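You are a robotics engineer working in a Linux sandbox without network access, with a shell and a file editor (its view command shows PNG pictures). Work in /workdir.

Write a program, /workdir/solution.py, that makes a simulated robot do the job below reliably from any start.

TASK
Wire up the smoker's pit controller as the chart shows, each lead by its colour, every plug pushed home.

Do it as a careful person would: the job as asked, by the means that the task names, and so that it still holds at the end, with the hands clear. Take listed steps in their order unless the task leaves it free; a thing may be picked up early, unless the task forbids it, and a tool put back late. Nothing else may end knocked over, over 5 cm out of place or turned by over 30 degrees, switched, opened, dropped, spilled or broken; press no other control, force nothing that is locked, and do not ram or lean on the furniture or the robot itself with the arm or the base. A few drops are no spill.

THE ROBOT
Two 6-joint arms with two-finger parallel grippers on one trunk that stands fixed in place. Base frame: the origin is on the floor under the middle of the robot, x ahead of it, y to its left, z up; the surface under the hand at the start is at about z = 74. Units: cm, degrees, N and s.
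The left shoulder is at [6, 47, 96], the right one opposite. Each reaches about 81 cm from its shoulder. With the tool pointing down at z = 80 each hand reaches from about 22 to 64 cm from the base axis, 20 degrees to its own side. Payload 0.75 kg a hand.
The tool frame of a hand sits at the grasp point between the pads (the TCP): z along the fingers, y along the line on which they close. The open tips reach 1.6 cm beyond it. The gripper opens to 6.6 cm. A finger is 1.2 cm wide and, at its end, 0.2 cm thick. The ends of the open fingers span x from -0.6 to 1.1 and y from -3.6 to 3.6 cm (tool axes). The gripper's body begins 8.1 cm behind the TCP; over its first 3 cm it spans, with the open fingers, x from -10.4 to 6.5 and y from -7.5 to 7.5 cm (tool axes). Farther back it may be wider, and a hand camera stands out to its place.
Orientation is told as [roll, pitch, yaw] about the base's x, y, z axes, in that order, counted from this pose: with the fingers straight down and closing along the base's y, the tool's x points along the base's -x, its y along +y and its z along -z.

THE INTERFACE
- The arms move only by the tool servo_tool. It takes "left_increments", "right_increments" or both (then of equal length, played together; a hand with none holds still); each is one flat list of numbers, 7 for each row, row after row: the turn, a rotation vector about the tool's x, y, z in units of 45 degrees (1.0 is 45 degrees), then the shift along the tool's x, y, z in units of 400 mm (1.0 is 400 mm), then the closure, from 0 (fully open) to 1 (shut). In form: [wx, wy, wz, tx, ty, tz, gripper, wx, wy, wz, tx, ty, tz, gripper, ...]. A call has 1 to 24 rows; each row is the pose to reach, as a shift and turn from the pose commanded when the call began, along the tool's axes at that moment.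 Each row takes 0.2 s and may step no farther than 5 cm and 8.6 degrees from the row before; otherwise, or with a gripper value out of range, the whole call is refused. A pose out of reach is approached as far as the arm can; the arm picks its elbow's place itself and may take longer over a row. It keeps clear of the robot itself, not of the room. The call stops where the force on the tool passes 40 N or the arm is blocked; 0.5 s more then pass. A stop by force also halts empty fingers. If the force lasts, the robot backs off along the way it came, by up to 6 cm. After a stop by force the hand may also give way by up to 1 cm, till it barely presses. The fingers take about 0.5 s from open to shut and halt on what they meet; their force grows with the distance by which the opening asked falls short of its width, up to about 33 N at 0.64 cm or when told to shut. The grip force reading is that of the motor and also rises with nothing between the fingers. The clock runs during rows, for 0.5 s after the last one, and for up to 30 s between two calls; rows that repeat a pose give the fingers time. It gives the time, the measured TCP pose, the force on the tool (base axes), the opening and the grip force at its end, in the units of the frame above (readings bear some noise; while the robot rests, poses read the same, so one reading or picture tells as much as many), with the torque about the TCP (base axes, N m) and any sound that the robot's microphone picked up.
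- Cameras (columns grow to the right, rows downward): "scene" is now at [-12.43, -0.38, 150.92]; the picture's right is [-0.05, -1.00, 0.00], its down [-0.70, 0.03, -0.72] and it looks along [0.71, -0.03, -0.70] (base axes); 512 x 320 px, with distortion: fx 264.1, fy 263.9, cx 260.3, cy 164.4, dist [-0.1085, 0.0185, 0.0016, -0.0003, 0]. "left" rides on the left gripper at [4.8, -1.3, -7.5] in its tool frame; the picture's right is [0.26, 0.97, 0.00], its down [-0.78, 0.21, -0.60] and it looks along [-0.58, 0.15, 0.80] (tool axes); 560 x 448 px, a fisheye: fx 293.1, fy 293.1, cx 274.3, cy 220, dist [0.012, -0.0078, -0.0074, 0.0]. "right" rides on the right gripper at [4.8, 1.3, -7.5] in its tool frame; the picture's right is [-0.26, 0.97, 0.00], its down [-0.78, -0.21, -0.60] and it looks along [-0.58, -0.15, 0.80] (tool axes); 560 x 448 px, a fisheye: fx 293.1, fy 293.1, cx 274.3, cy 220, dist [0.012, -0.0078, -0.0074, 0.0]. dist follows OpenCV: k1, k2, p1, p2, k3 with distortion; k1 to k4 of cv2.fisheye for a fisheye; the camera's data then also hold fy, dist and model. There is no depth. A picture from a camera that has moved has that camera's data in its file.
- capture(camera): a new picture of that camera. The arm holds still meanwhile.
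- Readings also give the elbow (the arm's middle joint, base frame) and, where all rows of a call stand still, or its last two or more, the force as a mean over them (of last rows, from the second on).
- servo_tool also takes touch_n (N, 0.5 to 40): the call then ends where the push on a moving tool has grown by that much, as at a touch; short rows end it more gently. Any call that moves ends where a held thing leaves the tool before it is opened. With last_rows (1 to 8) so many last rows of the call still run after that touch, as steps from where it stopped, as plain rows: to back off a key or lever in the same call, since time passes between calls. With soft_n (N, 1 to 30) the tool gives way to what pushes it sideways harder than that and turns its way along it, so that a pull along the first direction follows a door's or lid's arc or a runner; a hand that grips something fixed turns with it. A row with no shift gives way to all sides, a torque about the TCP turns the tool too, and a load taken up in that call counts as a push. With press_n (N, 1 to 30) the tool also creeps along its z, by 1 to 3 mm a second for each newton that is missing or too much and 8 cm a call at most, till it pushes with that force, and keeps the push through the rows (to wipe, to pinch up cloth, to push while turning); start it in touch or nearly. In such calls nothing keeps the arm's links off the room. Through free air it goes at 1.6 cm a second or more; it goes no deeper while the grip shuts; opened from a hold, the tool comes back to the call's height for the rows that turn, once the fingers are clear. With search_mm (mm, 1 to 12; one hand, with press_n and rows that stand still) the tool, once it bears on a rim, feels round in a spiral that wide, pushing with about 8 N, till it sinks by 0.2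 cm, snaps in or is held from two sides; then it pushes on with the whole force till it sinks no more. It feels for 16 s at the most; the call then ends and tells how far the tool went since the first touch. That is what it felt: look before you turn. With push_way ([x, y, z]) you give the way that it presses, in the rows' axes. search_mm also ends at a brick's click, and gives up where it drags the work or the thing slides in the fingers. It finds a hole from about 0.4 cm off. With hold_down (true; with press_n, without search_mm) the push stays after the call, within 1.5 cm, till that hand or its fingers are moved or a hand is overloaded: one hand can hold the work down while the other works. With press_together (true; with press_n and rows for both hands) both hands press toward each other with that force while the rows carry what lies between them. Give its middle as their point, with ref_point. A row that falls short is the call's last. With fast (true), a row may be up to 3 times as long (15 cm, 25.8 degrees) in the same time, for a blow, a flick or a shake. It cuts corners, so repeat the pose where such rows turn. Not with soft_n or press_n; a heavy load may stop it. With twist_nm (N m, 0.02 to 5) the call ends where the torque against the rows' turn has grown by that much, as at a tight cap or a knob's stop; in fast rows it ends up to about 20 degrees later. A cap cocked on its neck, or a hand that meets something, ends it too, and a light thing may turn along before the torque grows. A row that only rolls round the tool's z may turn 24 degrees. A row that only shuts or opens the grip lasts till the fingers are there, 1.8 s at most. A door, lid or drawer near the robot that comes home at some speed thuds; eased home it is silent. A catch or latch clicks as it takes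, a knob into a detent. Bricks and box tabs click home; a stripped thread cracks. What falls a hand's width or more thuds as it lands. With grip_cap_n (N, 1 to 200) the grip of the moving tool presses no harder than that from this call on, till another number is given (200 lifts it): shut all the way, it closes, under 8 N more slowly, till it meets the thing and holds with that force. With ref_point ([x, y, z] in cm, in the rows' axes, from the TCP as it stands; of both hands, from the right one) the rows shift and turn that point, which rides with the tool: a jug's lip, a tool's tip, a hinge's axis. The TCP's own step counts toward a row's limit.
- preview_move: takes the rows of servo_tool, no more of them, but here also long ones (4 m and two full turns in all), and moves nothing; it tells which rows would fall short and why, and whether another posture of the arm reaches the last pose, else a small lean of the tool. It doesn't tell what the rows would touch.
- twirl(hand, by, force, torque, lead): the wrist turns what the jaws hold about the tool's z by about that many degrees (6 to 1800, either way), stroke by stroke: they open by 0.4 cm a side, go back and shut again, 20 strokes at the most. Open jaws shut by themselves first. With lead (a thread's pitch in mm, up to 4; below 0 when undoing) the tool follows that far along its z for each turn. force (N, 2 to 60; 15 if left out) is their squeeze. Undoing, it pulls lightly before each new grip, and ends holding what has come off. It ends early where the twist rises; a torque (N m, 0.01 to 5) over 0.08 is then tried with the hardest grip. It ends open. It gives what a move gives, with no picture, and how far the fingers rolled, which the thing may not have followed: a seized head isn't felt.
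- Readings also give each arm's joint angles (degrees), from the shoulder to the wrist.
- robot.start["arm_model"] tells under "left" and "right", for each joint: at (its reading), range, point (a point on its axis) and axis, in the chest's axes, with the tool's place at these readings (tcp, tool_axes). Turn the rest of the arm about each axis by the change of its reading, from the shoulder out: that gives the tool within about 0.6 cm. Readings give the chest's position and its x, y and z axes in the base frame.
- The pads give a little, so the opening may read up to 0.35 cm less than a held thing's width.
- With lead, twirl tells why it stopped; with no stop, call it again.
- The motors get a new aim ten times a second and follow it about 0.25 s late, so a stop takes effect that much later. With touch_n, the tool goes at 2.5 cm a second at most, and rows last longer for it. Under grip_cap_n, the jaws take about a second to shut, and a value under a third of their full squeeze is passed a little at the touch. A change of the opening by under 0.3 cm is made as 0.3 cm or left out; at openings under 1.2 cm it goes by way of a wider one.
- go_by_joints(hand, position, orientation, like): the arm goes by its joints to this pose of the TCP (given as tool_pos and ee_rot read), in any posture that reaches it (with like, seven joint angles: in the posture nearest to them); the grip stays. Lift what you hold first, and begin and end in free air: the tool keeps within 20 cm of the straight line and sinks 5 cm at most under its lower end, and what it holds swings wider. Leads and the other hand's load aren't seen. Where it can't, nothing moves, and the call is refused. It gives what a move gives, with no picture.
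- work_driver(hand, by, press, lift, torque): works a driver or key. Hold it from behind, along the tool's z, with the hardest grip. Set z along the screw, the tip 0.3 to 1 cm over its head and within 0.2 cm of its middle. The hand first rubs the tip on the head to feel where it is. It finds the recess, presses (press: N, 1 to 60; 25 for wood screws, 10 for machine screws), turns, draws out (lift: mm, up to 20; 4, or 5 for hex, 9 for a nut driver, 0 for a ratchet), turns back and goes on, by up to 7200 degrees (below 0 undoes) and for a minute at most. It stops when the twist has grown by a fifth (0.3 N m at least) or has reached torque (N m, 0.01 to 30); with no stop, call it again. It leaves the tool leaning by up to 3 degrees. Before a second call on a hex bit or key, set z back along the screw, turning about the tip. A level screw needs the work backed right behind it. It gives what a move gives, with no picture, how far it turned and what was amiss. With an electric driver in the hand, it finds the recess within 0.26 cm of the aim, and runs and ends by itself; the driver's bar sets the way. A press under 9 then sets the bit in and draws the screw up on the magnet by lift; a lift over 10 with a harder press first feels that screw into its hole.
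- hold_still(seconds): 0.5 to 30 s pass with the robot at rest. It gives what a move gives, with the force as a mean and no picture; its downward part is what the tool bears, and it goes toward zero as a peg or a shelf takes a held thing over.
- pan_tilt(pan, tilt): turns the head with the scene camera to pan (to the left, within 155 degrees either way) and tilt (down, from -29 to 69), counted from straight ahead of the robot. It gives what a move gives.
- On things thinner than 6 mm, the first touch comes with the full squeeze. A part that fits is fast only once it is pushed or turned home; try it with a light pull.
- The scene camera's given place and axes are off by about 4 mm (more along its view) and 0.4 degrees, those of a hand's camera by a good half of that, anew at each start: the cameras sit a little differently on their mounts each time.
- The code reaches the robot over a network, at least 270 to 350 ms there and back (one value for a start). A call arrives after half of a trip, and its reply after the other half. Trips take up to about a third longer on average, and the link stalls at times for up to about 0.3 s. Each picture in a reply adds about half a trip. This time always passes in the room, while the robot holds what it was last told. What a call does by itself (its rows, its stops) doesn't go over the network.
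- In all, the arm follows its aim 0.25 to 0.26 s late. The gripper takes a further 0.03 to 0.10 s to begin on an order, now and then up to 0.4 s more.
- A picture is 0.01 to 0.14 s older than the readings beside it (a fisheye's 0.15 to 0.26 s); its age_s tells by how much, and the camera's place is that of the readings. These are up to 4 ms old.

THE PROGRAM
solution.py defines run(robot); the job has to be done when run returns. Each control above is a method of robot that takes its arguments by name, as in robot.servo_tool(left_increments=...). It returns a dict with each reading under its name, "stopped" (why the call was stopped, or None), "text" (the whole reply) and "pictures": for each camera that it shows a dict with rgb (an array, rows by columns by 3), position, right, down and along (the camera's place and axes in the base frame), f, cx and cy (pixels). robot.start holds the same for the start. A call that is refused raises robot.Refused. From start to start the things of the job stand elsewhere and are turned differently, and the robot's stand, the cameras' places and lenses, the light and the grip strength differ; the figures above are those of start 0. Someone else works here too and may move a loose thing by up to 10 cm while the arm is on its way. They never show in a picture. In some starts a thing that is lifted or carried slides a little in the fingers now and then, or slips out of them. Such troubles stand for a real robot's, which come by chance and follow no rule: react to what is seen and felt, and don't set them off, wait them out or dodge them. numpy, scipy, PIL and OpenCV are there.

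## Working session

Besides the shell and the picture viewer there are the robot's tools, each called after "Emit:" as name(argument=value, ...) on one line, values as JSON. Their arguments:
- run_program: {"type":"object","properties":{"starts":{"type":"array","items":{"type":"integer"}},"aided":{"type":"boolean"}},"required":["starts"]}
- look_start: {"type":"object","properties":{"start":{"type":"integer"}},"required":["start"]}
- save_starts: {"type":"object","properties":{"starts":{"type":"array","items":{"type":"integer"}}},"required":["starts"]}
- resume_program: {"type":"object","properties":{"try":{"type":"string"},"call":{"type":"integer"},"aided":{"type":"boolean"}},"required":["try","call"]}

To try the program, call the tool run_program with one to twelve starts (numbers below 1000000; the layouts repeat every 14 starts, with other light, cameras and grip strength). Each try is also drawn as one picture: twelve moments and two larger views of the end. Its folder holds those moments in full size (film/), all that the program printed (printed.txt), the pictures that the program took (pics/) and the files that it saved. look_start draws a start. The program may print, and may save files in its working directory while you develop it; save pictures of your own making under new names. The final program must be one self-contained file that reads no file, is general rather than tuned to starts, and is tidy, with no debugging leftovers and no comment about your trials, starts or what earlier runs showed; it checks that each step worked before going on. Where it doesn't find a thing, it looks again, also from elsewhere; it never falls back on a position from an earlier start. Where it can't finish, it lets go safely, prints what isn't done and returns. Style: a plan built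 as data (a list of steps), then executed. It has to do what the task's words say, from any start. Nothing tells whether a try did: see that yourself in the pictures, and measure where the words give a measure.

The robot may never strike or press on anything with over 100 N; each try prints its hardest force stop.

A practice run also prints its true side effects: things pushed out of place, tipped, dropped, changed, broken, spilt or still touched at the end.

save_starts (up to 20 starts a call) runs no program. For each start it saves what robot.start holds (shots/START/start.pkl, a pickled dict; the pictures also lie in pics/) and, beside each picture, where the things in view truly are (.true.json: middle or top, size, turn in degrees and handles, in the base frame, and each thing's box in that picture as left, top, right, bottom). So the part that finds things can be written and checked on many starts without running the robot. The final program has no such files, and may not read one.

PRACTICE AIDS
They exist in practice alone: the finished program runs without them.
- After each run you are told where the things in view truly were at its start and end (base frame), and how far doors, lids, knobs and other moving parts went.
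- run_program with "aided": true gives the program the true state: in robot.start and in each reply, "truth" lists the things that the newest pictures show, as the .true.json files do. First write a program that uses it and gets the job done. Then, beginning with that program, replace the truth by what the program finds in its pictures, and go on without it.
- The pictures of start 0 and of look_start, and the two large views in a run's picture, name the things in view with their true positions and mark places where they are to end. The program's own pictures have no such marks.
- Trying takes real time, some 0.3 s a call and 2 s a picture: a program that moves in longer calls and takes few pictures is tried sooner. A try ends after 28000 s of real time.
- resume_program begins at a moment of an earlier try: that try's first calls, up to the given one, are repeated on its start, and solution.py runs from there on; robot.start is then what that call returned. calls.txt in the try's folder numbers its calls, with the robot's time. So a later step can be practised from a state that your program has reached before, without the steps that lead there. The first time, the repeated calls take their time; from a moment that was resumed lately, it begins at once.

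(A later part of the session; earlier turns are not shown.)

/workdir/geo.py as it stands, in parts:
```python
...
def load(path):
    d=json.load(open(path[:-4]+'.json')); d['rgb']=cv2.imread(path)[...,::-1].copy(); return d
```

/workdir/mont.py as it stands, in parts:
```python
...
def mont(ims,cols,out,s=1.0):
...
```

View /workdir/v/a.png

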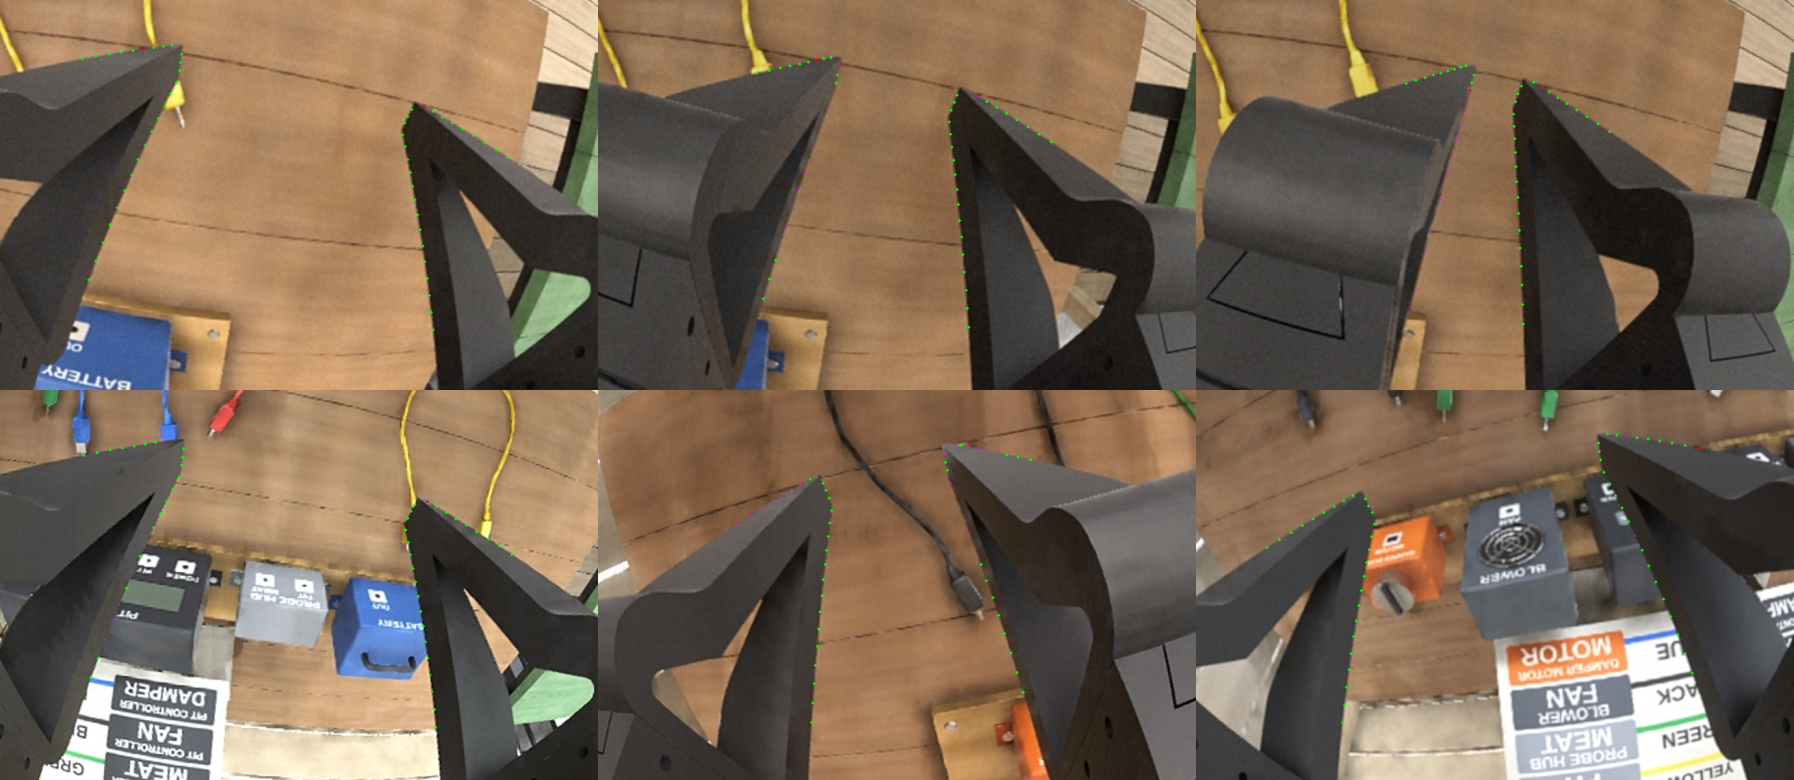

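```bash
cd /workdir
mkdir -p src; cat > src/10_base.py <<'EOF'
import cv2
import numpy as np
from scipy import ndimage

# Lengths are in cm and angles in degrees. Poses are 4 x 4 matrices.
# The board frame has its origin in the controller's MEAT socket, x into the
# sockets, y to the left and z up.

# What the chart asks for: the two sockets that each lead joins.
CHART = {
    "red": ("battery OUT", "controller POWER"),
    "yellow": ("hub PIT", "controller PIT"),
    "green": ("hub MEAT", "controller MEAT"),
    "black": ("blower FAN", "controller FAN"),
    "blue": ("damper MOTOR", "controller DAMPER"),
}

# The build of the board.
SOCKET_Y = {
    "battery OUT": 30.69, "hub PIT": 21.84, "hub MEAT": 17.42,
    "controller POWER": 8.48, "controller PIT": 4.24, "controller MEAT": 0.0,
    "controller FAN": -4.24, "controller DAMPER": -8.48,
    "blower FAN": -19.19, "damper MOTOR": -32.32,
}
SOCKET_HEIGHT = 78.5
TABLE = -4.5
PLATE = 1.04
CASE_SPANS = [(28.3, 38.0), (15.2, 24.2), (-10.9, 10.9), (-23.7, -14.8), (-36.3, -28.5)]

# The build of the plugs. A plug's frame lies in the middle of its body, x towards its tip.
BODY_LENGTH, BODY_HEIGHT, BOOT_LENGTH = 2.8, 1.3, 0.9
BODY_WIDTH = {"red": 1.3, "yellow": 1.3, "green": 1.3, "black": 1.3, "blue": 1.6}
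PIN_LENGTH = {"red": 0.9, "yellow": 1.4, "green": 1.4, "black": 0.9, "blue": 1.3}


# ---------------------------------------------------------------- poses

def rotation(vector):
    return cv2.Rodrigues(np.radians(np.asarray(vector, float)))[0]


def rotation_vector(matrix):
    skew = np.array([matrix[2, 1] - matrix[1, 2], matrix[0, 2] - matrix[2, 0], matrix[1, 0] - matrix[0, 1]]) / 2
    sine, cosine = np.linalg.norm(skew), (np.trace(matrix) - 1) / 2
    if cosine < -0.9:
        return np.degrees(cv2.Rodrigues(np.ascontiguousarray(matrix))[0].ravel())
    return np.degrees(skew * np.arctan2(sine, cosine) / max(sine, 1e-12))


def pose(place=(0, 0, 0), axes=np.eye(3)):
    result = np.eye(4)
    result[:3, :3], result[:3, 3] = axes, place
    return result


def motion(six):
    """The pose of a shift (three numbers) and a rotation vector (three more)."""
    return pose(six[:3], rotation(six[3:]))


def difference(a, b):
    """The six numbers for which a @ motion(them) is b."""
    step = inverse(a) @ b
    return np.r_[step[:3, 3], rotation_vector(step[:3, :3])]


def inverse(a):
    return pose(-a[:3, :3].T @ a[:3, 3], a[:3, :3].T)


def carry(a, points):
    return np.asarray(points, float) @ a[:3, :3].T + a[:3, 3]


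def angles(roll=0.0, pitch=0.0, yaw=0.0):
    return rotation([0, 0, yaw]) @ rotation([0, pitch, 0]) @ rotation([roll, 0, 0])


def tool_axes(roll=0.0, pitch=0.0, yaw=0.0):
    return angles(roll, pitch, yaw) @ np.diag([-1.0, 1.0, -1.0])


def squared_up(matrix):
    u, _, vt = np.linalg.svd(matrix)
    return u @ vt


def unit(vectors):
    return vectors / np.maximum(np.linalg.norm(vectors, axis=-1, keepdims=True), 1e-9)


def heading(a):
    return np.degrees(np.arctan2(a[1, 0], a[0, 0]))


class Trouble(Exception):
    """A step did not work."""

EOF
cat > src/20_view.py <<'EOF'

# ---------------------------------------------------------------- pictures

class View:
    """One picture with its lens."""

    def __init__(self, picture):
        self.rgb = cv2.GaussianBlur(picture["rgb"].astype(np.float32), (0, 0), 0.7)
        self.size = np.array(self.rgb.shape[1::-1])
        self.focal = np.array([picture["f"], picture.get("fy", picture["f"])])
        self.centre = np.array([picture["cx"], picture["cy"]])
        self.dist = np.asarray(picture.get("dist", np.zeros(5)), float)
        self.fisheye = picture.get("model") == "fisheye"
        axes = np.column_stack([picture["right"], picture["down"], picture["along"]])
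        self.given = pose(picture["position"], squared_up(axes))
        self.hidden = np.zeros(self.rgb.shape[:2], np.uint8)

    def pixels(self, points):
        """Where points, given in the camera's frame, lie in the picture."""
        k = self.dist
        if self.fisheye:
            radius = np.hypot(points[..., 0], points[..., 1]) + 1e-9
            theta = np.minimum(np.arctan2(radius, points[..., 2]), 1.4)
            bent = theta * np.polyval([k[3], k[2], k[1], k[0], 1], theta ** 2)
            flat = points[..., :2] * (bent / radius)[..., None]
        else:
            x, y = points[..., 0] / points[..., 2], points[..., 1] / points[..., 2]
            r2 = x * x + y * y
            gain = np.polyval([k[4], k[1], k[0], 1], r2)
            flat = np.stack([x * gain + 2 * k[2] * x * y + k[3] * (r2 + 2 * x * x),
                             y * gain + 2 * k[3] * x * y + k[2] * (r2 + 2 * y * y)], -1)
        return flat * self.focal + self.centre

    def shows(self, uv, margin=3, hidden=None):
        """Which pixels lie within the picture and are not hidden."""
        inside = ((uv > margin) & (uv < self.size - 1 - margin)).all(-1)
        if self.fisheye:
            inside &= np.linalg.norm(uv - self.centre, axis=-1) < 1.03 * self.focal[0] - margin
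        index = np.clip(np.round(uv).astype(int), 0, self.size - 1)
        return inside & ((self.hidden if hidden is None else hidden)[index[..., 1], index[..., 0]] == 0)

    def shadow(self, corners):
        """The mask of a convex solid whose corners are given in the camera's frame."""
        corners = np.asarray(corners)
        rays = unit(corners)
        axis = unit(rays.mean(0))
        across = unit(np.cross(axis, [0, 1, 0]))
        flat = rays @ np.column_stack([across, np.cross(axis, across)]) / np.maximum(rays @ axis, 0.05)[:, None]
        ring = corners[cv2.convexHull(flat.astype(np.float32), returnPoints=False)[:, 0]]
        share = np.linspace(0, 1, 8, endpoint=False)[None, :, None]
        rim = ring[:, None] * (1 - share) + np.roll(ring, -1, 0)[:, None] * share
        mask = np.zeros_like(self.hidden)
        return cv2.fillPoly(mask, [np.round(self.pixels(rim.reshape(-1, 3))).astype(np.int32)], 1)


class Outline:
    """Points on the edges of a thing. Across each, its channel rises towards `rise`."""

    def __init__(self):
        self.rows = np.zeros((0, 11))

    def line(self, a, b, rise, count, channel=0, noise=0.5):
        a, b = np.array(a, float), np.array(b, float)
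        points = a + np.outer((np.arange(count) + 0.5) / count, b - a)
        rest = np.tile(np.r_[unit(b - a), rise, channel, noise], (count, 1))
        self.rows = np.vstack([self.rows, np.hstack([points, rest])])

    def panel(self, y0, y1, z0, z1, corner, counts, channel=0, sign=1):
        """A rectangle on the front of the board."""
        for z, way in ((z0, sign), (z1, -sign)):
            self.line([0, y0 + corner, z], [0, y1 - corner, z], [0, 0, way], counts[0], channel)
        for y, way in ((y0, sign), (y1, -sign)):
            self.line([0, y, z0 + corner], [0, y, z1 - corner], [0, way, 0], counts[1], channel)


def find_edges(view, channels, seen, rows, reach, hidden):
    """Looks across each outline point for its edge. `seen` is the thing's pose in the camera's frame."""
    uv = view.pixels(carry(seen, rows[:, :3]))
    along = unit(view.pixels(carry(seen, rows[:, :3] + 0.1 * rows[:, 3:6])) - uv)
    across = np.column_stack([-along[:, 1], along[:, 0]])
    rise = ((view.pixels(carry(seen, rows[:, :3] + 0.1 * rows[:, 6:9])) - uv) * across).sum(1)
    across *= np.sign(rise)[:, None]
    usable = view.shows(uv, 5, hidden) & (np.abs(rise) > 0.3)
    rows, uv, along, across = rows[usable], uv[usable], along[usable], across[usable]
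    steps = np.arange(-reach - 2, reach + 2.1, 0.5)
    spread = np.outer(1.6 * rows[:, 10], [-2, -1, 0, 1, 2])
    grid = (uv[:, None, None] + steps[None, :, None, None] * across[:, None, None]
            + spread[:, None, :, None] * along[:, None, None])
    layer = np.broadcast_to(rows[:, 9, None, None], grid.shape[:3])
    profile = ndimage.map_coordinates(channels, [layer, grid[..., 1], grid[..., 0]], order=1, mode="nearest").mean(2)
    slope = profile[:, 6:] - profile[:, :-6]
    before, middle, after, steps = slope[:, :-2], slope[:, 1:-1], slope[:, 2:], steps[4:-4]
    peaks = (middle > before) & (middle >= after) & (middle > 0.55)
    best = np.arange(len(uv)), np.argmax(peaks * np.minimum(middle, 1.5) * np.exp(-0.5 * (steps / reach) ** 2), 1)
    bend = np.minimum(before[best] - 2 * middle[best] + after[best], -1e-6)
    edge = uv + (steps[best[1]] + 0.25 * (before[best] - after[best]) / bend)[:, None] * across
    found = peaks[best] & view.shows(edge, 3, hidden)
    return rows[found], edge[found], across[found], len(rows)


class Fit:
    """Fits the numbers that `place` turns into a thing's pose in the camera's frame to the thing's edges.

    The numbers are expected near zero with the covariance `prior`. `outline(pose)` gives the rows of an Outline.
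    """

    def __init__(self, view, channels, outline, place, prior, reaches, start=None, hidden=None):
        firmness = np.linalg.inv(prior)
        values = np.zeros(len(prior)) if start is None else np.array(start, float)
        for reach in reaches:
            seen = place(values)
            rows, edge, across, self.expected = find_edges(view, channels, seen, outline(seen), reach, hidden)

            def misses(numbers):
                return ((view.pixels(carry(place(numbers), rows[:, :3])) - edge) * across).sum(1)

            miss = misses(values)
            slopes = np.column_stack([(misses(values + 0.01 * e) - miss) / 0.01 for e in np.eye(len(values))])
            for scale in (0.8, 0.5, 0.35, 0.35):
                weight = 1 / (1 + (miss / (scale * reach)) ** 2) ** 2 / (rows[:, 10] * max(1, reach / 3)) ** 2
                information = slopes.T @ (weight[:, None] * slopes) + firmness
                values = values - np.linalg.solve(information, slopes.T @ (weight * miss) + firmness @ values)
                miss = misses(values)
        self.values, self.covariance = values, np.linalg.inv(information)
        self.matched = rows[np.abs(miss) < 2.2 * rows[:, 10]]
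        self.share = len(self.matched) / max(self.expected, 1)
        self.surprise = values @ firmness @ values


# ---------------------------------------------------------------- the board and the fingers

def board_outline():
    outline = Outline()
    for name, y in SOCKET_Y.items():
        outline.panel(y - PLATE, y + PLATE, -PLATE, PLATE, 0.25, (5, 5))
        if name in CHART["blue"]:
            outline.panel(y - 0.64, y + 0.64, -0.45, 0.45, 0.15, (2, 1), sign=-1)
    outline.panel(-2.51, 9.19, 3.51, 7.01, 0.3, (14, 5), channel=1)
    for y in (-4.6, -6.61, -8.62):
        outline.panel(y - 0.86, y + 0.86, 4.22, 6.3, 0.3, (2, 2), channel=1)
    for low, high in CASE_SPANS:
        outline.line([0, low + 0.5, -3.16], [0, high - 0.5, -3.16], [0, 0, -1], int(high - low), 2, 1.0)
    outline.line([-0.53, -39.5, -4.4], [-0.53, 41, -4.4], [0, 0, 1], 64, 2, 1.0)
    return outline.rows


BOARD_OUTLINE = board_outline()
SOCKETS = np.array([[0, y, 0] for y in SOCKET_Y.values()])


def board_channels(view):
    """Channels in which the white plates, the display and the yellowish board stand out."""
    red, green, blue = np.moveaxis(view.rgb, -1, 0)
    return np.stack([view.rgb.min(-1) / 55, np.log(green + 10) / 0.35,
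                     (2 * green - red - blue) / (red + green + blue + 20) / 0.05])


def finger_outline(opening):
    outline = Outline()
    for side in (1, -1):
        def at(x, y, z):
            return [x, side * (y + opening / 2), z]
        outline.line(at(-0.18, 0.0, 1.58), at(-2.15, 0.55, -3.96), [-1, 0, 0], 16)
        outline.line(at(0.82, 0.27, 1.57), at(1.45, 1.53, -1.48), [1, side, 0], 10)
        outline.line(at(0.0, 0.0, 1.635), at(0.65, 0.02, 1.655), [0, -0.3 * side, 1], 3)
    return outline.rows


# A finger as convex parts in the tool's frame, y counted outwards from the pad.
FINGER_PARTS = [
    np.array([[-0.16, 0, 1.63], [0.81, 0, 1.66], [0.78, 0.2, 1.75], [-3.0, 0.78, -6.4], [2.0, 0.6, -5.0],
              [1.9, 2.4, -3.6], [-3.0, 2.6, -6.4]]),
    np.array([[x, y, z] for y in (0.55, 2.9) for x, z in ((2.2, -3.5), (2.85, -4.4), (2.6, -5.5), (1.2, -7.6), (-3.0, -7.6))]),
]
FINGER_HEEL = np.array([0.81, 0.0, 1.68])
GRIPPER_RAIL = np.array([[x, y, z] for x in (-3.0, 1.0) for y in (-9, 0, 9) for z in (-7.6, -9.0)])


def finger_mask(view, mount, opening, sides, margin):
    mask = np.zeros_like(view.hidden)
    for side in sides:
        for part in FINGER_PARTS:
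            mask |= view.shadow(carry(inverse(mount), (part + [0, opening / 2, 0]) * [1, side, 1]))
    return cv2.dilate(mask, np.ones((2 * margin + 1, 2 * margin + 1), np.uint8))

EOF
cat > t1.py <<'EOF'
exec(open('src/10_base.py').read()+open('src/20_view.py').read())
from geo import load; from mont import mont; import glob
def mount(s): 
    a=np.radians(15*s);t=np.radians(36.7)
    right=np.array([np.sin(a),np.cos(a),0]);b=np.array([-np.cos(a),np.sin(a),0])
    return pose([4.8,-1.27*s,-7.52],np.c_[right,b*np.cos(t)-np.array([0,0,np.sin(t)]),b*np.sin(t)+np.array([0,0,np.cos(t)])])
ims=[]
for n,s,d in (('left',1,[-.04,-.14,-.17]),('right',-1,[-.2,.05,.04])):
    for f,o in list(zip(sorted(glob.glob(f'runs/006_start3/pics/*{n}.png'))[1:],(6.6,5.02,3.3,2.31,1.29)))[::2]:
        v=View(load(f));M=pose(d)@mount(s);im=cv2.imread(f)
        for side in (1,-1): cv2.drawContours(im,cv2.findContours(finger_mask(v,M,o,[side],0),cv2.RETR_LIST,cv2.CHAIN_APPROX_NONE)[0],-1,(0,255,0),1)
        ims.append(im[100:])
mont(ims,3,'v/a.png')
EOF
python3 t1.py
```

```text
(no output)
```

View /workdir/v/a.png

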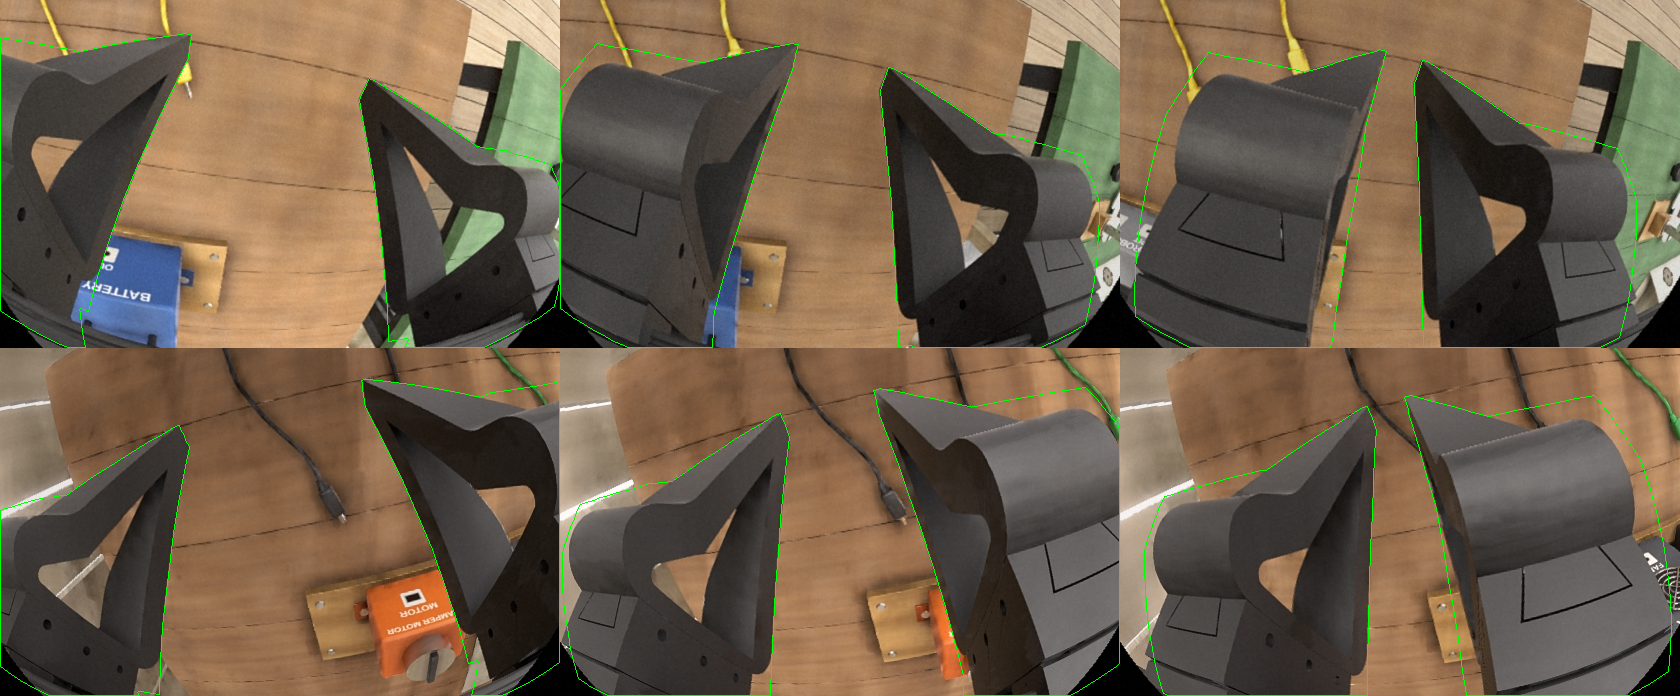

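```bash
cd /workdir; python3 - <<'EOF'
s=open('src/20_view.py').read()
s=s.replace("""    np.array([[x, y, z] for y in (0.55, 2.9) for x, z in ((2.2, -3.5), (2.85, -4.4), (2.6, -5.5), (1.2, -7.6), (-3.0, -7.6))]),
""","""    np.array([[x, y, z] for y in (0.8, 2.7) for x, z in ((2.0, -3.7), (2.7, -4.6), (2.5, -5.5), (1.2, -7.6), (-3.0, -7.6))]),
""").replace("GRIPPER_RAIL = np.array([[x, y, z] for x in (-3.0, 1.0) for y in (-9, 0, 9) for z in (-7.6, -9.0)])\n","")
open('src/20_view.py','w').write(s)
EOF
cat > src/30_plug.py <<'EOF'

# ---------------------------------------------------------------- plugs in pictures

def rounded_box(length, width, height, radius):
    ways = np.array([[a, b, c] for a in (0, 1) for b in (0, 1) for c in (0, 1) if a + b + c], float)
    corner = np.array([length, width, height]) / 2 - radius + radius * unit(ways)
    return np.vstack([corner * [a, b, c] for a in (-1, 1) for b in (-1, 1) for c in (-1, 1)])


def plug_parts(colour):
    """The body and the boot of a plug as convex solids."""
    ring = np.radians(np.arange(0, 360, 22.5))
    boot = [[x, radius * np.cos(a), radius * np.sin(a)] for a in ring
            for x, radius in ((-BODY_LENGTH / 2, 0.47), (-BODY_LENGTH / 2 - BOOT_LENGTH, 0.32))]
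    return rounded_box(BODY_LENGTH, BODY_WIDTH[colour], BODY_HEIGHT, 0.2), np.array(boot)


def plug_outline(view, colour, seen):
    """The silhouette of a plug that has the pose `seen` in the camera's frame."""
    outline = Outline()
    parts = plug_parts(colour)
    towards = unit(seen[:3, 3])
    across = unit(np.cross(towards, [0, 1, 0]))
    axes = np.column_stack([across, np.cross(towards, across), towards])

    def flat(points):
        local = carry(seen, points) @ axes
        return (view.focal[0] * local[:, :2] / local[:, 2:]).astype(np.float32)

    cord = np.array([[x, y, z] for x in (-2.1, -3.0) for y in (-0.24, 0.24) for z in (-0.24, 0.24)])
    rims = [cv2.convexHull(flat(part)) for part in (*parts, cord)]
    for index, part in enumerate(parts):
        first, corners = len(outline.rows), flat(part)
        ring = cv2.convexHull(corners, returnPoints=False)[:, 0]
        for a, b in zip(ring, np.roll(ring, -1)):
            count = int(np.linalg.norm(corners[a] - corners[b]) / 2.5 + 0.3)
            if count:
                normal = unit(np.cross(part[b] - part[a], part[a] - inverse(seen)[:3, 3]))
                outline.line(part[a], part[b], normal * np.sign(normal @ (part.mean(0) - part[a])), count, 0, 0.6)
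        if len(outline.rows) > first:
            free = [all(cv2.pointPolygonTest(rim, tuple(map(float, point)), True) < -1.5
                        for other, rim in enumerate(rims) if other != index)
                    for point in flat(outline.rows[first:, :3])]
            outline.rows = np.vstack([outline.rows[:first], outline.rows[first:][free]])
    return outline.rows


def colour_channel(rgb, colour):
    """A channel that is about 1 on a lead of this colour and about 0 on the table and on the fingers."""
    red, green, blue = np.moveaxis(rgb + 12, -1, 0)
    if colour == "black":
        return np.clip((0.5 - np.log(red / blue)) / 0.5, -0.2, 1.2)
    lead = {"red": (red - 2 * green + blue) / red / 0.55,
            "yellow": (green - blue - 0.3 * (red - green)) / green / 0.55,
            "green": (green - np.maximum(red, blue)) / green / 0.3,
            "blue": (blue - red) / blue / 0.55}[colour]
    return np.clip(lead, 0, 1.2)


def fit_plug(view, colour, seen, spread, reaches, hidden=None):
    """Fits a plug near the pose `seen`; `spread` is the doubt about that pose, along and about the plug's axes."""
    fit = Fit(view, 2.2 * colour_channel(view.rgb, colour)[None], lambda at: plug_outline(view, colour, at),
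              lambda six: seen @ motion(six), np.diag(np.square(spread)), reaches, hidden=hidden)
    return seen @ motion(fit.values), fit

EOF
cat > src/40_hand.py <<'EOF'

# ---------------------------------------------------------------- the arms

JOINTS = [0, 1, 3, 4, 5, 6]
FULL_OPENING = 6.6


class Chain:
    """The kinematics of one arm, in the base frame."""

    def __init__(self, start, name):
        model = start["arm_model"][name]
        chest = pose(start["chest position"], squared_up(np.array(start["chest axes"], float).T))
        self.rest = np.array(model["at"])[JOINTS]
        self.limits = np.array(model["range"])[JOINTS]
        self.points = carry(chest, model["point"])[JOINTS]
        self.axes = unit(np.array(model["axis"])[JOINTS] @ chest[:3, :3].T)
        self.tool = chest @ pose(model["tcp"], squared_up(np.array(model["tool_axes"]).T))
        self.shoulder = self.points[1]
        self.wrist = carry(inverse(self.tool), self.points[4])

    def links(self, joints):
        moved = [np.eye(4)]
        for axis, point, turn in zip(self.axes, self.points, joints - self.rest):
            spin = rotation(axis * turn)
            moved.append(moved[-1] @ pose(point - spin @ point, spin))
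        return moved

    def forward(self, joints):
        return self.links(joints)[-1] @ self.tool

    def jacobian(self, joints):
        links = self.links(joints)
        tool = links[-1] @ self.tool
        axes = np.array([link[:3, :3] @ axis for link, axis in zip(links, self.axes)])
        points = np.array([carry(link, point) for link, point in zip(links, self.points)])
        return tool, np.vstack([np.radians(np.cross(axes, tool[:3, 3] - points)).T, axes.T])

    def solve(self, goal, joints):
        joints = np.array(joints, float)
        for _ in range(30):
            tool, jacobian = self.jacobian(joints)
            error = np.r_[goal[:3, 3] - tool[:3, 3], rotation_vector(goal[:3, :3] @ tool[:3, :3].T)]
            if np.abs(error).max() < 1e-3:
                break
            step = np.linalg.solve(jacobian.T @ jacobian + 1e-4 * np.eye(6), jacobian.T @ error)
            joints += step * min(1, 15 / np.abs(step).max())
        return joints

    def stretch(self, tool):
        """How far the wrist is from the shoulder."""
        return np.linalg.norm(carry(tool, self.wrist) - self.shoulder)


class Hand:
    """An arm with its gripper and camera. All poses that it takes and gives are true poses in the board frame.

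    Every picture of the board refines `state`: the board's place and yaw, and the offsets of the joint readings.
    """

    def __init__(self, robot, name):
        self.robot, self.name, self.side = robot, name, 1 if name == "left" else -1
        self.chain = Chain(robot.start, name)
        self.joints, self.slack, self.closure = self.chain.rest, np.zeros(6), 0.0
        self.read(robot.start)
        self.given_mount = inverse(self.reading) @ View(robot.start["pictures"][name]).given
        self.mount = self.given_mount
        self.state = np.r_[54.0, 0.0, SOCKET_HEIGHT, 0.0, np.zeros(6)]
        self.doubt = np.diag(np.square([0.7, 0.7, 0.3, 1.0, 1.5, 1.5, 1.5, 3.0, 3.0, 3.0]))
        self.seen_at = self.joints

    def read(self, reply):
        self.reply = reply
        self.reading = pose(reply[self.name + "_tool_pos"], tool_axes(*reply[self.name + "_ee_rot"]))
        self.joints = self.chain.solve(self.reading, np.array(reply[self.name + "_joint angles"])[JOINTS])
        self.opening = reply[self.name + "_opening"]
        self.force = np.array(reply[self.name + "_force"], float)

    @staticmethod
    def board_of(state):
        return pose(state[:3], angles(yaw=state[3]))

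    def tool_of(self, state):
        return inverse(self.board_of(state)) @ self.chain.forward(self.joints + state[4:])

    @property
    def tool(self):
        return self.tool_of(self.state)

    @property
    def camera(self):
        return self.tool @ self.mount

    def joints_for(self, tool, near):
        return self.chain.solve(self.board_of(self.state) @ tool, near + self.state[4:]) - self.state[4:]

    def stretch(self, tool):
        return self.chain.stretch(self.board_of(self.state) @ tool)

    # moving

    def play(self):
        """Half the band within which friction holds each joint against a changing command."""
        return np.array([0.15, 0.018 * self.chain.stretch(self.reading), 0.38, 0.12, 0.22, 0.1])

    def command(self):
        """The joint angles that the arm is being told, as far as they can be known."""
        return self.joints + self.slack - [0, 0.4 * self.play()[1], 0, 0, 0, 0]

    def send(self, poses, closures, **options):
        """Plays commanded poses (base frame) as one call."""
        origin = self.chain.forward(self.command())
        rows = [np.r_[step[3:] / 45, step[:3] / 40, closure]
                for step, closure in zip((difference(origin, p) for p in poses), closures)]
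        self.closure = closures[-1]
        self.read(self.robot.servo_tool(**{self.name + "_increments": np.ravel(rows).tolist()}, **options))
        return self.reply

    def follow(self, tools, settle=1, **options):
        """Goes through tool poses, one a row, leading each joint by its play in the way that it turns."""
        while len(tools):
            part, tools = tools[:20], tools[20:]
            before, play, sag = self.joints, self.play(), self.command() - self.joints - self.slack
            joints, slack, poses = before, self.slack, []
            for tool in part:
                following = self.joints_for(tool, joints)
                share = np.clip(np.abs(following - joints) / 0.06 - 0.3, 0, 1)
                slack = slack + share * (np.sign(following - joints) * play - slack)
                joints = following
                poses.append(self.chain.forward(joints + slack + sag))
            poses += poses[-1:] * (0 if len(tools) else settle)
            reply = self.send(poses, [self.closure] * len(poses), **options)
            self.slack = np.clip(slack + joints - self.joints, -play, play)
            moved_on = ((self.joints - before) * np.sign(slack) > 0.2) & (np.abs(slack) > 0.9 * play)
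            self.slack = np.where(moved_on, slack, self.slack)
            if reply["stopped"]:
                raise Trouble(f"the {self.name} arm was stopped: {reply['stopped']}")

    def move(self, *goals, speed=2.5, settle=1, **options):
        """Goes on straight lines through the tool poses given, at `speed` cm a row."""
        tools, here = [], self.tool
        for goal in goals:
            turn = difference(here, goal)[3:]
            count = int(max(np.linalg.norm(goal[:3, 3] - here[:3, 3]) / speed, np.linalg.norm(turn) / 5)) + 1
            shares = np.arange(1, count + 1) / count
            if goal is goals[-1] and count > 1:
                shares = np.r_[shares[:-1], 1 - 0.4 / count, 1 - 0.1 / count, 1]
            tools += [pose(here[:3, 3] + share * (goal[:3, 3] - here[:3, 3]), here[:3, :3] @ rotation(share * turn))
                      for share in shares]
            here = goal
        self.follow(tools, settle, **options)

    def settle_at(self, goal, point=(0.3, 0, 1.2), within=0.07, tries=4):
        """Corrects until a point of the tool lies where the pose `goal` puts it."""
        for _ in range(tries):
            if np.linalg.norm(carry(self.tool, point) - carry(goal, point)) < within:
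                break
            self.move(goal)

    def set_fingers(self, opening, rows=4):
        here = self.chain.forward(self.command())
        return self.send([here] * rows, [1 - opening / FULL_OPENING] * rows)

    # looking

    def picture(self):
        view = View(self.robot.capture(camera=self.name)["pictures"][self.name])
        self.reading = view.given @ inverse(self.given_mount)
        self.joints = self.chain.solve(self.reading, self.joints)
        view.hidden = finger_mask(view, self.mount, self.opening, (1, -1), 2)
        return view

    def fit_board(self, view, channels, reaches, start=None):
        return Fit(view, channels, lambda seen: BOARD_OUTLINE,
                   lambda change: inverse(self.tool_of(self.state + change) @ self.mount), self.doubt, reaches, start)

    def guesses(self, view, channels):
        """Changes of the state for which the plates of the board come to lie on white patches."""
        camera = self.camera
        size = view.focal[0] * PLATE / np.linalg.norm(SOCKETS - camera[:3, 3], axis=1).min()
        white = cv2.GaussianBlur(channels[0], (0, 0), 0.5 * size) - cv2.GaussianBlur(channels[0], (0, 0), 1.3 * size)
        plates = carry(inverse(camera), SOCKETS)
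        turns = np.array(np.meshgrid(np.arange(-9, 9.1, 0.75), np.arange(-9, 9.1, 0.75), np.arange(-6, 7, 3))).reshape(3, -1).T
        uv = view.pixels(np.array([plates @ rotation(turn) for turn in turns]))
        scores = (ndimage.map_coordinates(white, [uv[..., 1], uv[..., 0]], order=1) * view.shows(uv)).sum(1)
        slopes = np.column_stack([difference(camera, self.tool_of(self.state + 0.01 * e) @ self.mount) / 0.01
                                  for e in np.eye(10)])
        gain = self.doubt @ slopes.T @ np.linalg.inv(slopes @ self.doubt @ slopes.T + 0.01 * np.eye(6))
        for _ in range(6):
            best = turns[np.argmax(scores)]
            scores[np.abs(turns - best)[:, :2].max(1) < 2] = -np.inf
            yield gain @ np.r_[0, 0, 0, best]

    def look(self, view=None, search=False):
        """Takes a picture and refines the state by it. `view.located` tells whether the board was made out."""
        view = view or self.picture()
        drift = min(0.25, 0.04 + 0.02 * np.abs(self.joints - self.seen_at).max())
        self.doubt = self.doubt + np.diag(np.square([0.01, 0.01, 0.01, 0.01] + [0.5 * drift] * 3 + [drift] * 3))
        self.seen_at = self.joints
        channels = board_channels(view)
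        if search:
            fit = max((self.fit_board(view, channels, (14, 9, 6, 4, 2), start) for start in self.guesses(view, channels)),
                      key=lambda fit: np.sum(fit.matched[:, 9] < 2) + 0.3 * len(fit.matched))
        else:
            fit = self.fit_board(view, channels, (7, 4, 2))
        view.board_fit = fit
        view.located = len(fit.matched) >= 25 and fit.share > (0.55 if search else 0.3)
        if view.located:
            self.state, self.doubt = self.state + fit.values, fit.covariance
        return view

    def find_mount(self):
        """Finds from the edges of the open fingers how the camera sits on the gripper."""
        view = self.picture()
        view.hidden[:] = 0
        warmth = view.rgb[..., 0] - 0.55 * view.rgb[..., 2]
        channels = (warmth / np.median(warmth[40:130, 150:410]) / 0.3)[None]
        rows = finger_outline(self.opening)
        fits = [Fit(view, channels, lambda seen: rows, lambda six: inverse(self.given_mount) @ motion(six),
                    np.diag(np.square([0.2, 0.2, 0.2, 0.15, 0.15, 0.15])), (12, 8, 5, 3, 2), [x, y, 0, 0, 0, 0])
                for x, y in ((0, 0), (0.3, 0), (-0.3, 0), (0, 0.25), (0, -0.25))]
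        fit = max(fits, key=lambda fit: fit.share)
        if fit.share > 0.6:
            self.mount = inverse(motion(fit.values)) @ self.given_mount
        return fit.share > 0.6

EOF
cat > src/50_scene.py <<'EOF'

# ---------------------------------------------------------------- the head camera

def top_view(view, camera, xs, ys, z):
    """The picture as laid on the level plane at height z, with rows along xs and columns along ys."""
    x, y = np.meshgrid(xs, ys, indexing="ij")
    uv = view.pixels(carry(inverse(camera), np.stack([x, y, np.full_like(x, z)], -1))).astype(np.float32)
    return cv2.remap(view.rgb, uv[..., 0], uv[..., 1], cv2.INTER_LINEAR), view.shows(uv)


def find_board(view):
    """The board's x, y and yaw in the base frame, by its row of white plates, or None."""
    step = 0.2
    xs, ys = np.arange(40, 68, step), np.arange(-56, 56, step)
    white = np.log(top_view(view, view.given, xs, ys, SOCKET_HEIGHT)[0].min(-1) + 40)
    white = cv2.GaussianBlur(white, (0, 0), 0.6 / step) - cv2.GaussianBlur(white, (0, 0), 1.6 / step)
    best = (0.0, None)
    for yaw in np.arange(-10, 10.1, 0.5):
        layers = np.array([np.roll(white, tuple(-np.round(socket[:2] / step).astype(int)), (0, 1))
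                           for socket in SOCKETS @ angles(yaw=yaw).T])
        score = np.minimum(layers, 0.15).mean(0) * (np.abs(ys) < 20)
        row, column = np.unravel_index(np.argmax(score), score.shape)
        if score[row, column] > best[0]:
            best = (score[row, column], np.array([xs[row], ys[column], SOCKET_HEIGHT, yaw]))
    return best[1] if best[0] > 0.05 else None

EOF
cat > dev_hooks.py <<'EOF'

# ---- development hooks
import pickle, time as _time
np.set_printoptions(suppress=True, precision=2, linewidth=200)
DEV=dict(log=[],truth={},n=0)
_f=open('dbg.txt','w')
def dbg(*a):
    print(*a,file=_f,flush=True)
class Spy:
    def __init__(s,r): s._r=r; s.calls=0; s.t=0
    def __getattr__(s,k):
        v=getattr(s._r,k)
        if k in('start','Refused'): return v
        def f(**kw):
            o=v(**kw); s.calls+=1; DEV['n']=s.calls
            if 'time' in o: s.t=o['time']
            if 'truth' in o: DEV['truth']=o['truth']
            if k=='capture': DEV['pic']=o['pictures'][kw['camera']]
            extra=[l for l in o['text'].split('\n') if not l.startswith(('time:','left_','right_','chest','head pan','taken','left joints','right joints'))]
            if extra: dbg('   #%d'%s.calls,extra)
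            return o
        return f
def tool_str(T):
    from scipy.spatial.transform import Rotation as Rot
    return '%s %s'%(T[:3,3].round(2),Rot.from_matrix(T[:3,:3]@np.diag([-1.,1,-1])).as_euler('xyz',degrees=True).round(1))
def plug_str(T):
    from scipy.spatial.transform import Rotation as Rot
    return '%s %s'%(T[:3,3].round(2),Rot.from_matrix(T[:3,:3]).as_euler('xyz',degrees=True).round(1))
def true_plugs(colour):
    T=DEV['truth']; T=T['things'] if isinstance(T,dict) else T
    return [t for t in T if t['name']==colour+' plug']
def snap(hand,tag,**kw):
    DEV['log'].append(dict(n=DEV['n'],tag=tag,pic=DEV['pic'],truth=DEV['truth'],hand=hand.name,mount=hand.mount,tool=hand.tool,opening=hand.opening,state=hand.state,doubt=hand.doubt,joints=hand.joints,**kw))
_look=Hand.look
def look(self,*a,**k):
    t0=self.tool; v=_look(self,*a,**k); f=v.board_fit
    dbg('  #%d look %s n=%d/%d plates=%d surprise=%.1f %s jump %s'%(DEV['n'],self.name,len(f.matched),f.expected,np.sum(f.matched[:,9]<2),f.surprise,'' if v.located else 'LOST',difference(t0,self.tool)))
    snap(self,'look'); return v
Hand.look=look
def dump(): pickle.dump(DEV['log'],open('log.pkl','wb'))
EOF
cat > exp1.py <<'EOF'

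GRIP_PITCH=30
def grip_pose(pitch=GRIP_PITCH,clear=0.12):
    axes=tool_axes(pitch=-pitch); heel=axes@FINGER_HEEL
    return pose(np.array([-0.35,0,-BODY_HEIGHT/2+clear])-heel,axes)
def setup(robot,names=('left','right')):
    H={n:Hand(robot,n) for n in ('left','right')}
    for h in H.values():
        h.move(inverse(h.board_of(h.state))@pose([30,46*h.side,96],tool_axes()))
    robot.pan_tilt(pan=0,tilt=50)
    b=find_board(View(robot.capture(camera='scene')['pictures']['scene'])); dbg('board',b)
    for n in names:
        h=H[n]; h.state[:4]=b
        h.move(inverse(h.board_of(h.state))@pose([32,36*h.side,90],tool_axes(pitch=25)))
        dbg('mount',h.find_mount(),h.mount[:3,3]-h.given_mount[:3,3])
        for k,(y,yaw,p) in enumerate(((26,0,25),(16,-15,20),(10,10,30))):
            h.move(pose([-13,y*h.side,6],tool_axes(pitch=-p,yaw=yaw*h.side)),settle=2); h.look(search=k==0); dbg(h.state)
        h.move(inverse(h.board_of(h.state))@pose([30,46*h.side,96],tool_axes()))
    return H
def pick(h,colour,near):
    t=min(true_plugs(colour),key=lambda t:np.linalg.norm(np.array(t['centre'][:2])-near))
    P=inverse(h.board_of(h.state))@pose(t['centre'],angles(yaw=t['yaw']+90));P[2,3]=TABLE+.65
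    G=grip_pose();h.closure=1-3.0/6.6
    for up,reach in ((5,(14,9,5,3,2)),(2.2,(6,4,2))):
        h.move(pose([0,0,up])@P@G,settle=2); v=h.look()
        s,f=fit_plug(v,colour,inverse(h.camera)@P,[.5,.5,.05,1,1,6],reach); P=h.camera@s
        dbg('plug',plug_str(P),f.values,len(f.matched),f.expected,'true',t['centre'],t['yaw']+90,'mine',carry(h.board_of(h.state),P[:3,3]))
        P=pose([*P[:2,3],TABLE+.65],angles(yaw=heading(P)))
    h.move(pose([0,0,.5])@P@G,speed=.8);dbg('err',difference(pose([0,0,.5])@P@G,h.tool),h.force)
    h.move(P@G,speed=.3);dbg('err',difference(P@G,h.tool),h.force)
    h.settle_at(P@G);dbg('err',difference(P@G,h.tool),h.force)
    h.look();dbg('err',difference(P@G,h.tool),h.force)
    o=h.set_fingers(0,5);dbg('open',h.opening,o[h.name+'_grip_force'],'err',difference(P@G,h.tool))
    held=inverse(h.tool)@P; h.look()
    h.move(pose([0,0,5])@h.tool,settle=2)
    return held
def inhand(h,colour,held,v):
    near=finger_mask(v,h.mount,h.opening,(-h.side,),1)
    s,f=fit_plug(v,colour,inverse(h.mount)@held,[.2,.1,.15,1.5,4,1.5],(6,4,2),near)
    snap(h,'held',held=h.mount@s,colour=colour)
    dbg('inhand',f.values,len(f.matched),f.expected,'sd',np.sqrt(np.diag(f.covariance)),'open',h.opening)
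    P=h.board_of(h.state)@h.tool@h.mount@s
    dbg('   mine',plug_str(P),'true',[(t['centre'],t['yaw']+90,t['tilt']) for t in true_plugs(colour) if np.linalg.norm(t['centre']-P[:3,3])<3])
    return h.mount@s
def run(robot):
    robot=Spy(robot)
    try:
        H=setup(robot,('left',));h=H['left'];colour='red'
        h.move(pose([-15,10,8],tool_axes(pitch=-25)));h.look()
        held=pick(h,colour,[42.2,14.4]); inhand(h,colour,held,h.look())
        y=SOCKET_Y['controller POWER'];nose=BODY_LENGTH/2+PIN_LENGTH[colour]
        for gap in (3,1.5,.5):
            goal=pose([-nose-gap,y,0])@inverse(held)
            h.move(goal,speed=2 if gap==3 else .5,settle=2);h.settle_at(goal);v=h.look();hh=inhand(h,colour,held,v)
            dbg('tip',carry(h.tool@held,[nose,0,0])-[0,y,0],carry(h.tool@hh,[nose,0,0])-[0,y,0],h.force)
        dbg('calls',robot.calls)
        for x in np.arange(-.2,4,.3):
            here=h.chain.forward(h.command());h.send([pose([.3,0,0])@here]*2,[1,1])
            dbg('push tip',carry(h.tool@held,[nose,0,0])-[0,y,0],h.force,h.opening)
        inhand(h,colour,held,h.look())
        h.set_fingers(2.6);h.look()
        h.move(pose([-2,0,4])@h.tool);h.look()
    finally: dump()
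EOF
cat > build.sh <<'EOF'
#!/bin/bash
cd /workdir; cat src/*.py "$@" > solution.py; python3 -m py_compile solution.py
EOF
chmod +x build.sh; ./build.sh dev_hooks.py exp1.py
```

```text
(no output)
```

Emit:
run_program(starts=[0], aided=true)

```text
start 0: the program ran to its end; ended at 101 s after 66 calls; force stops 2, the hardest at 40 N; side effects: none; picture: runs/007_start0/film.png
truly, at the start (base frame, cm): yellow lead middle [34.3, 34.9, 74.3]; yellow plug middle [42.6, 45.0, 74.6], turned -62.0 degrees; yellow plug middle [47.4, 36.2, 74.6], turned -62.0 degrees; red lead middle [32.7, 5.7, 74.6]; red plug middle [42.2, 14.4, 74.6], turned -71.0 degrees; red plug middle [45.8, 5.0, 74.6], turned -72.0 degrees; blue lead middle [33.0, 5.4, 74.5]; blue plug middle [45.3, 9.3, 74.6], turned -91.0 degrees; blue plug middle [44.7, -0.7, 74.7], turned -95.0 degrees; green lead middle [30.6, -5.8, 74.3]; green plug middle [43.4, -8.3, 74.6], turned -123.0 degrees; green plug middle [38.0, -16.7, 74.6], turned -123.0 degrees; black lead middle [35.9, -23.4, 74.3]; black plug middle [49.1, -20.7, 74.6], turned -107.0 degrees; black plug middle [46.3, -30.3, 74.6], turned -107.0 degrees; wiring chart middle [78.1, 6.1, 91.8], turned -86.0 degrees
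truly, at the end (base frame, cm): yellow lead middle [34.3, 34.9, 74.3]; yellow plug middle [42.6, 45.0, 74.6], turned -62.0 degrees; yellow plug middle [47.4, 36.2, 74.6], turned -62.0 degrees; red lead middle [37.2, 6.3, 74.6]; red plug middle [51.2, 12.1, 74.6], turned -81.0 degrees; red plug middle [45.8, 4.8, 74.6], turned -65.0 degrees; blue lead middle [32.9, 6.0, 74.5]; blue plug middle [45.3, 9.3, 74.6], turned -94.0 degrees; blue plug middle [44.7, -0.7, 74.6], turned -96.0 degrees; green lead middle [30.6, -5.8, 74.3]; green plug middle [43.4, -8.3, 74.6], turned -123.0 degrees; green plug middle [38.0, -16.7, 74.6], turned -123.0 degrees; black lead middle [35.9, -23.4, 74.3]; black plug middle [46.3, -30.3, 74.6], turned -107.0 degrees; wiring chart middle [78.1, 6.1, 91.8], turned -86.0 degrees
```

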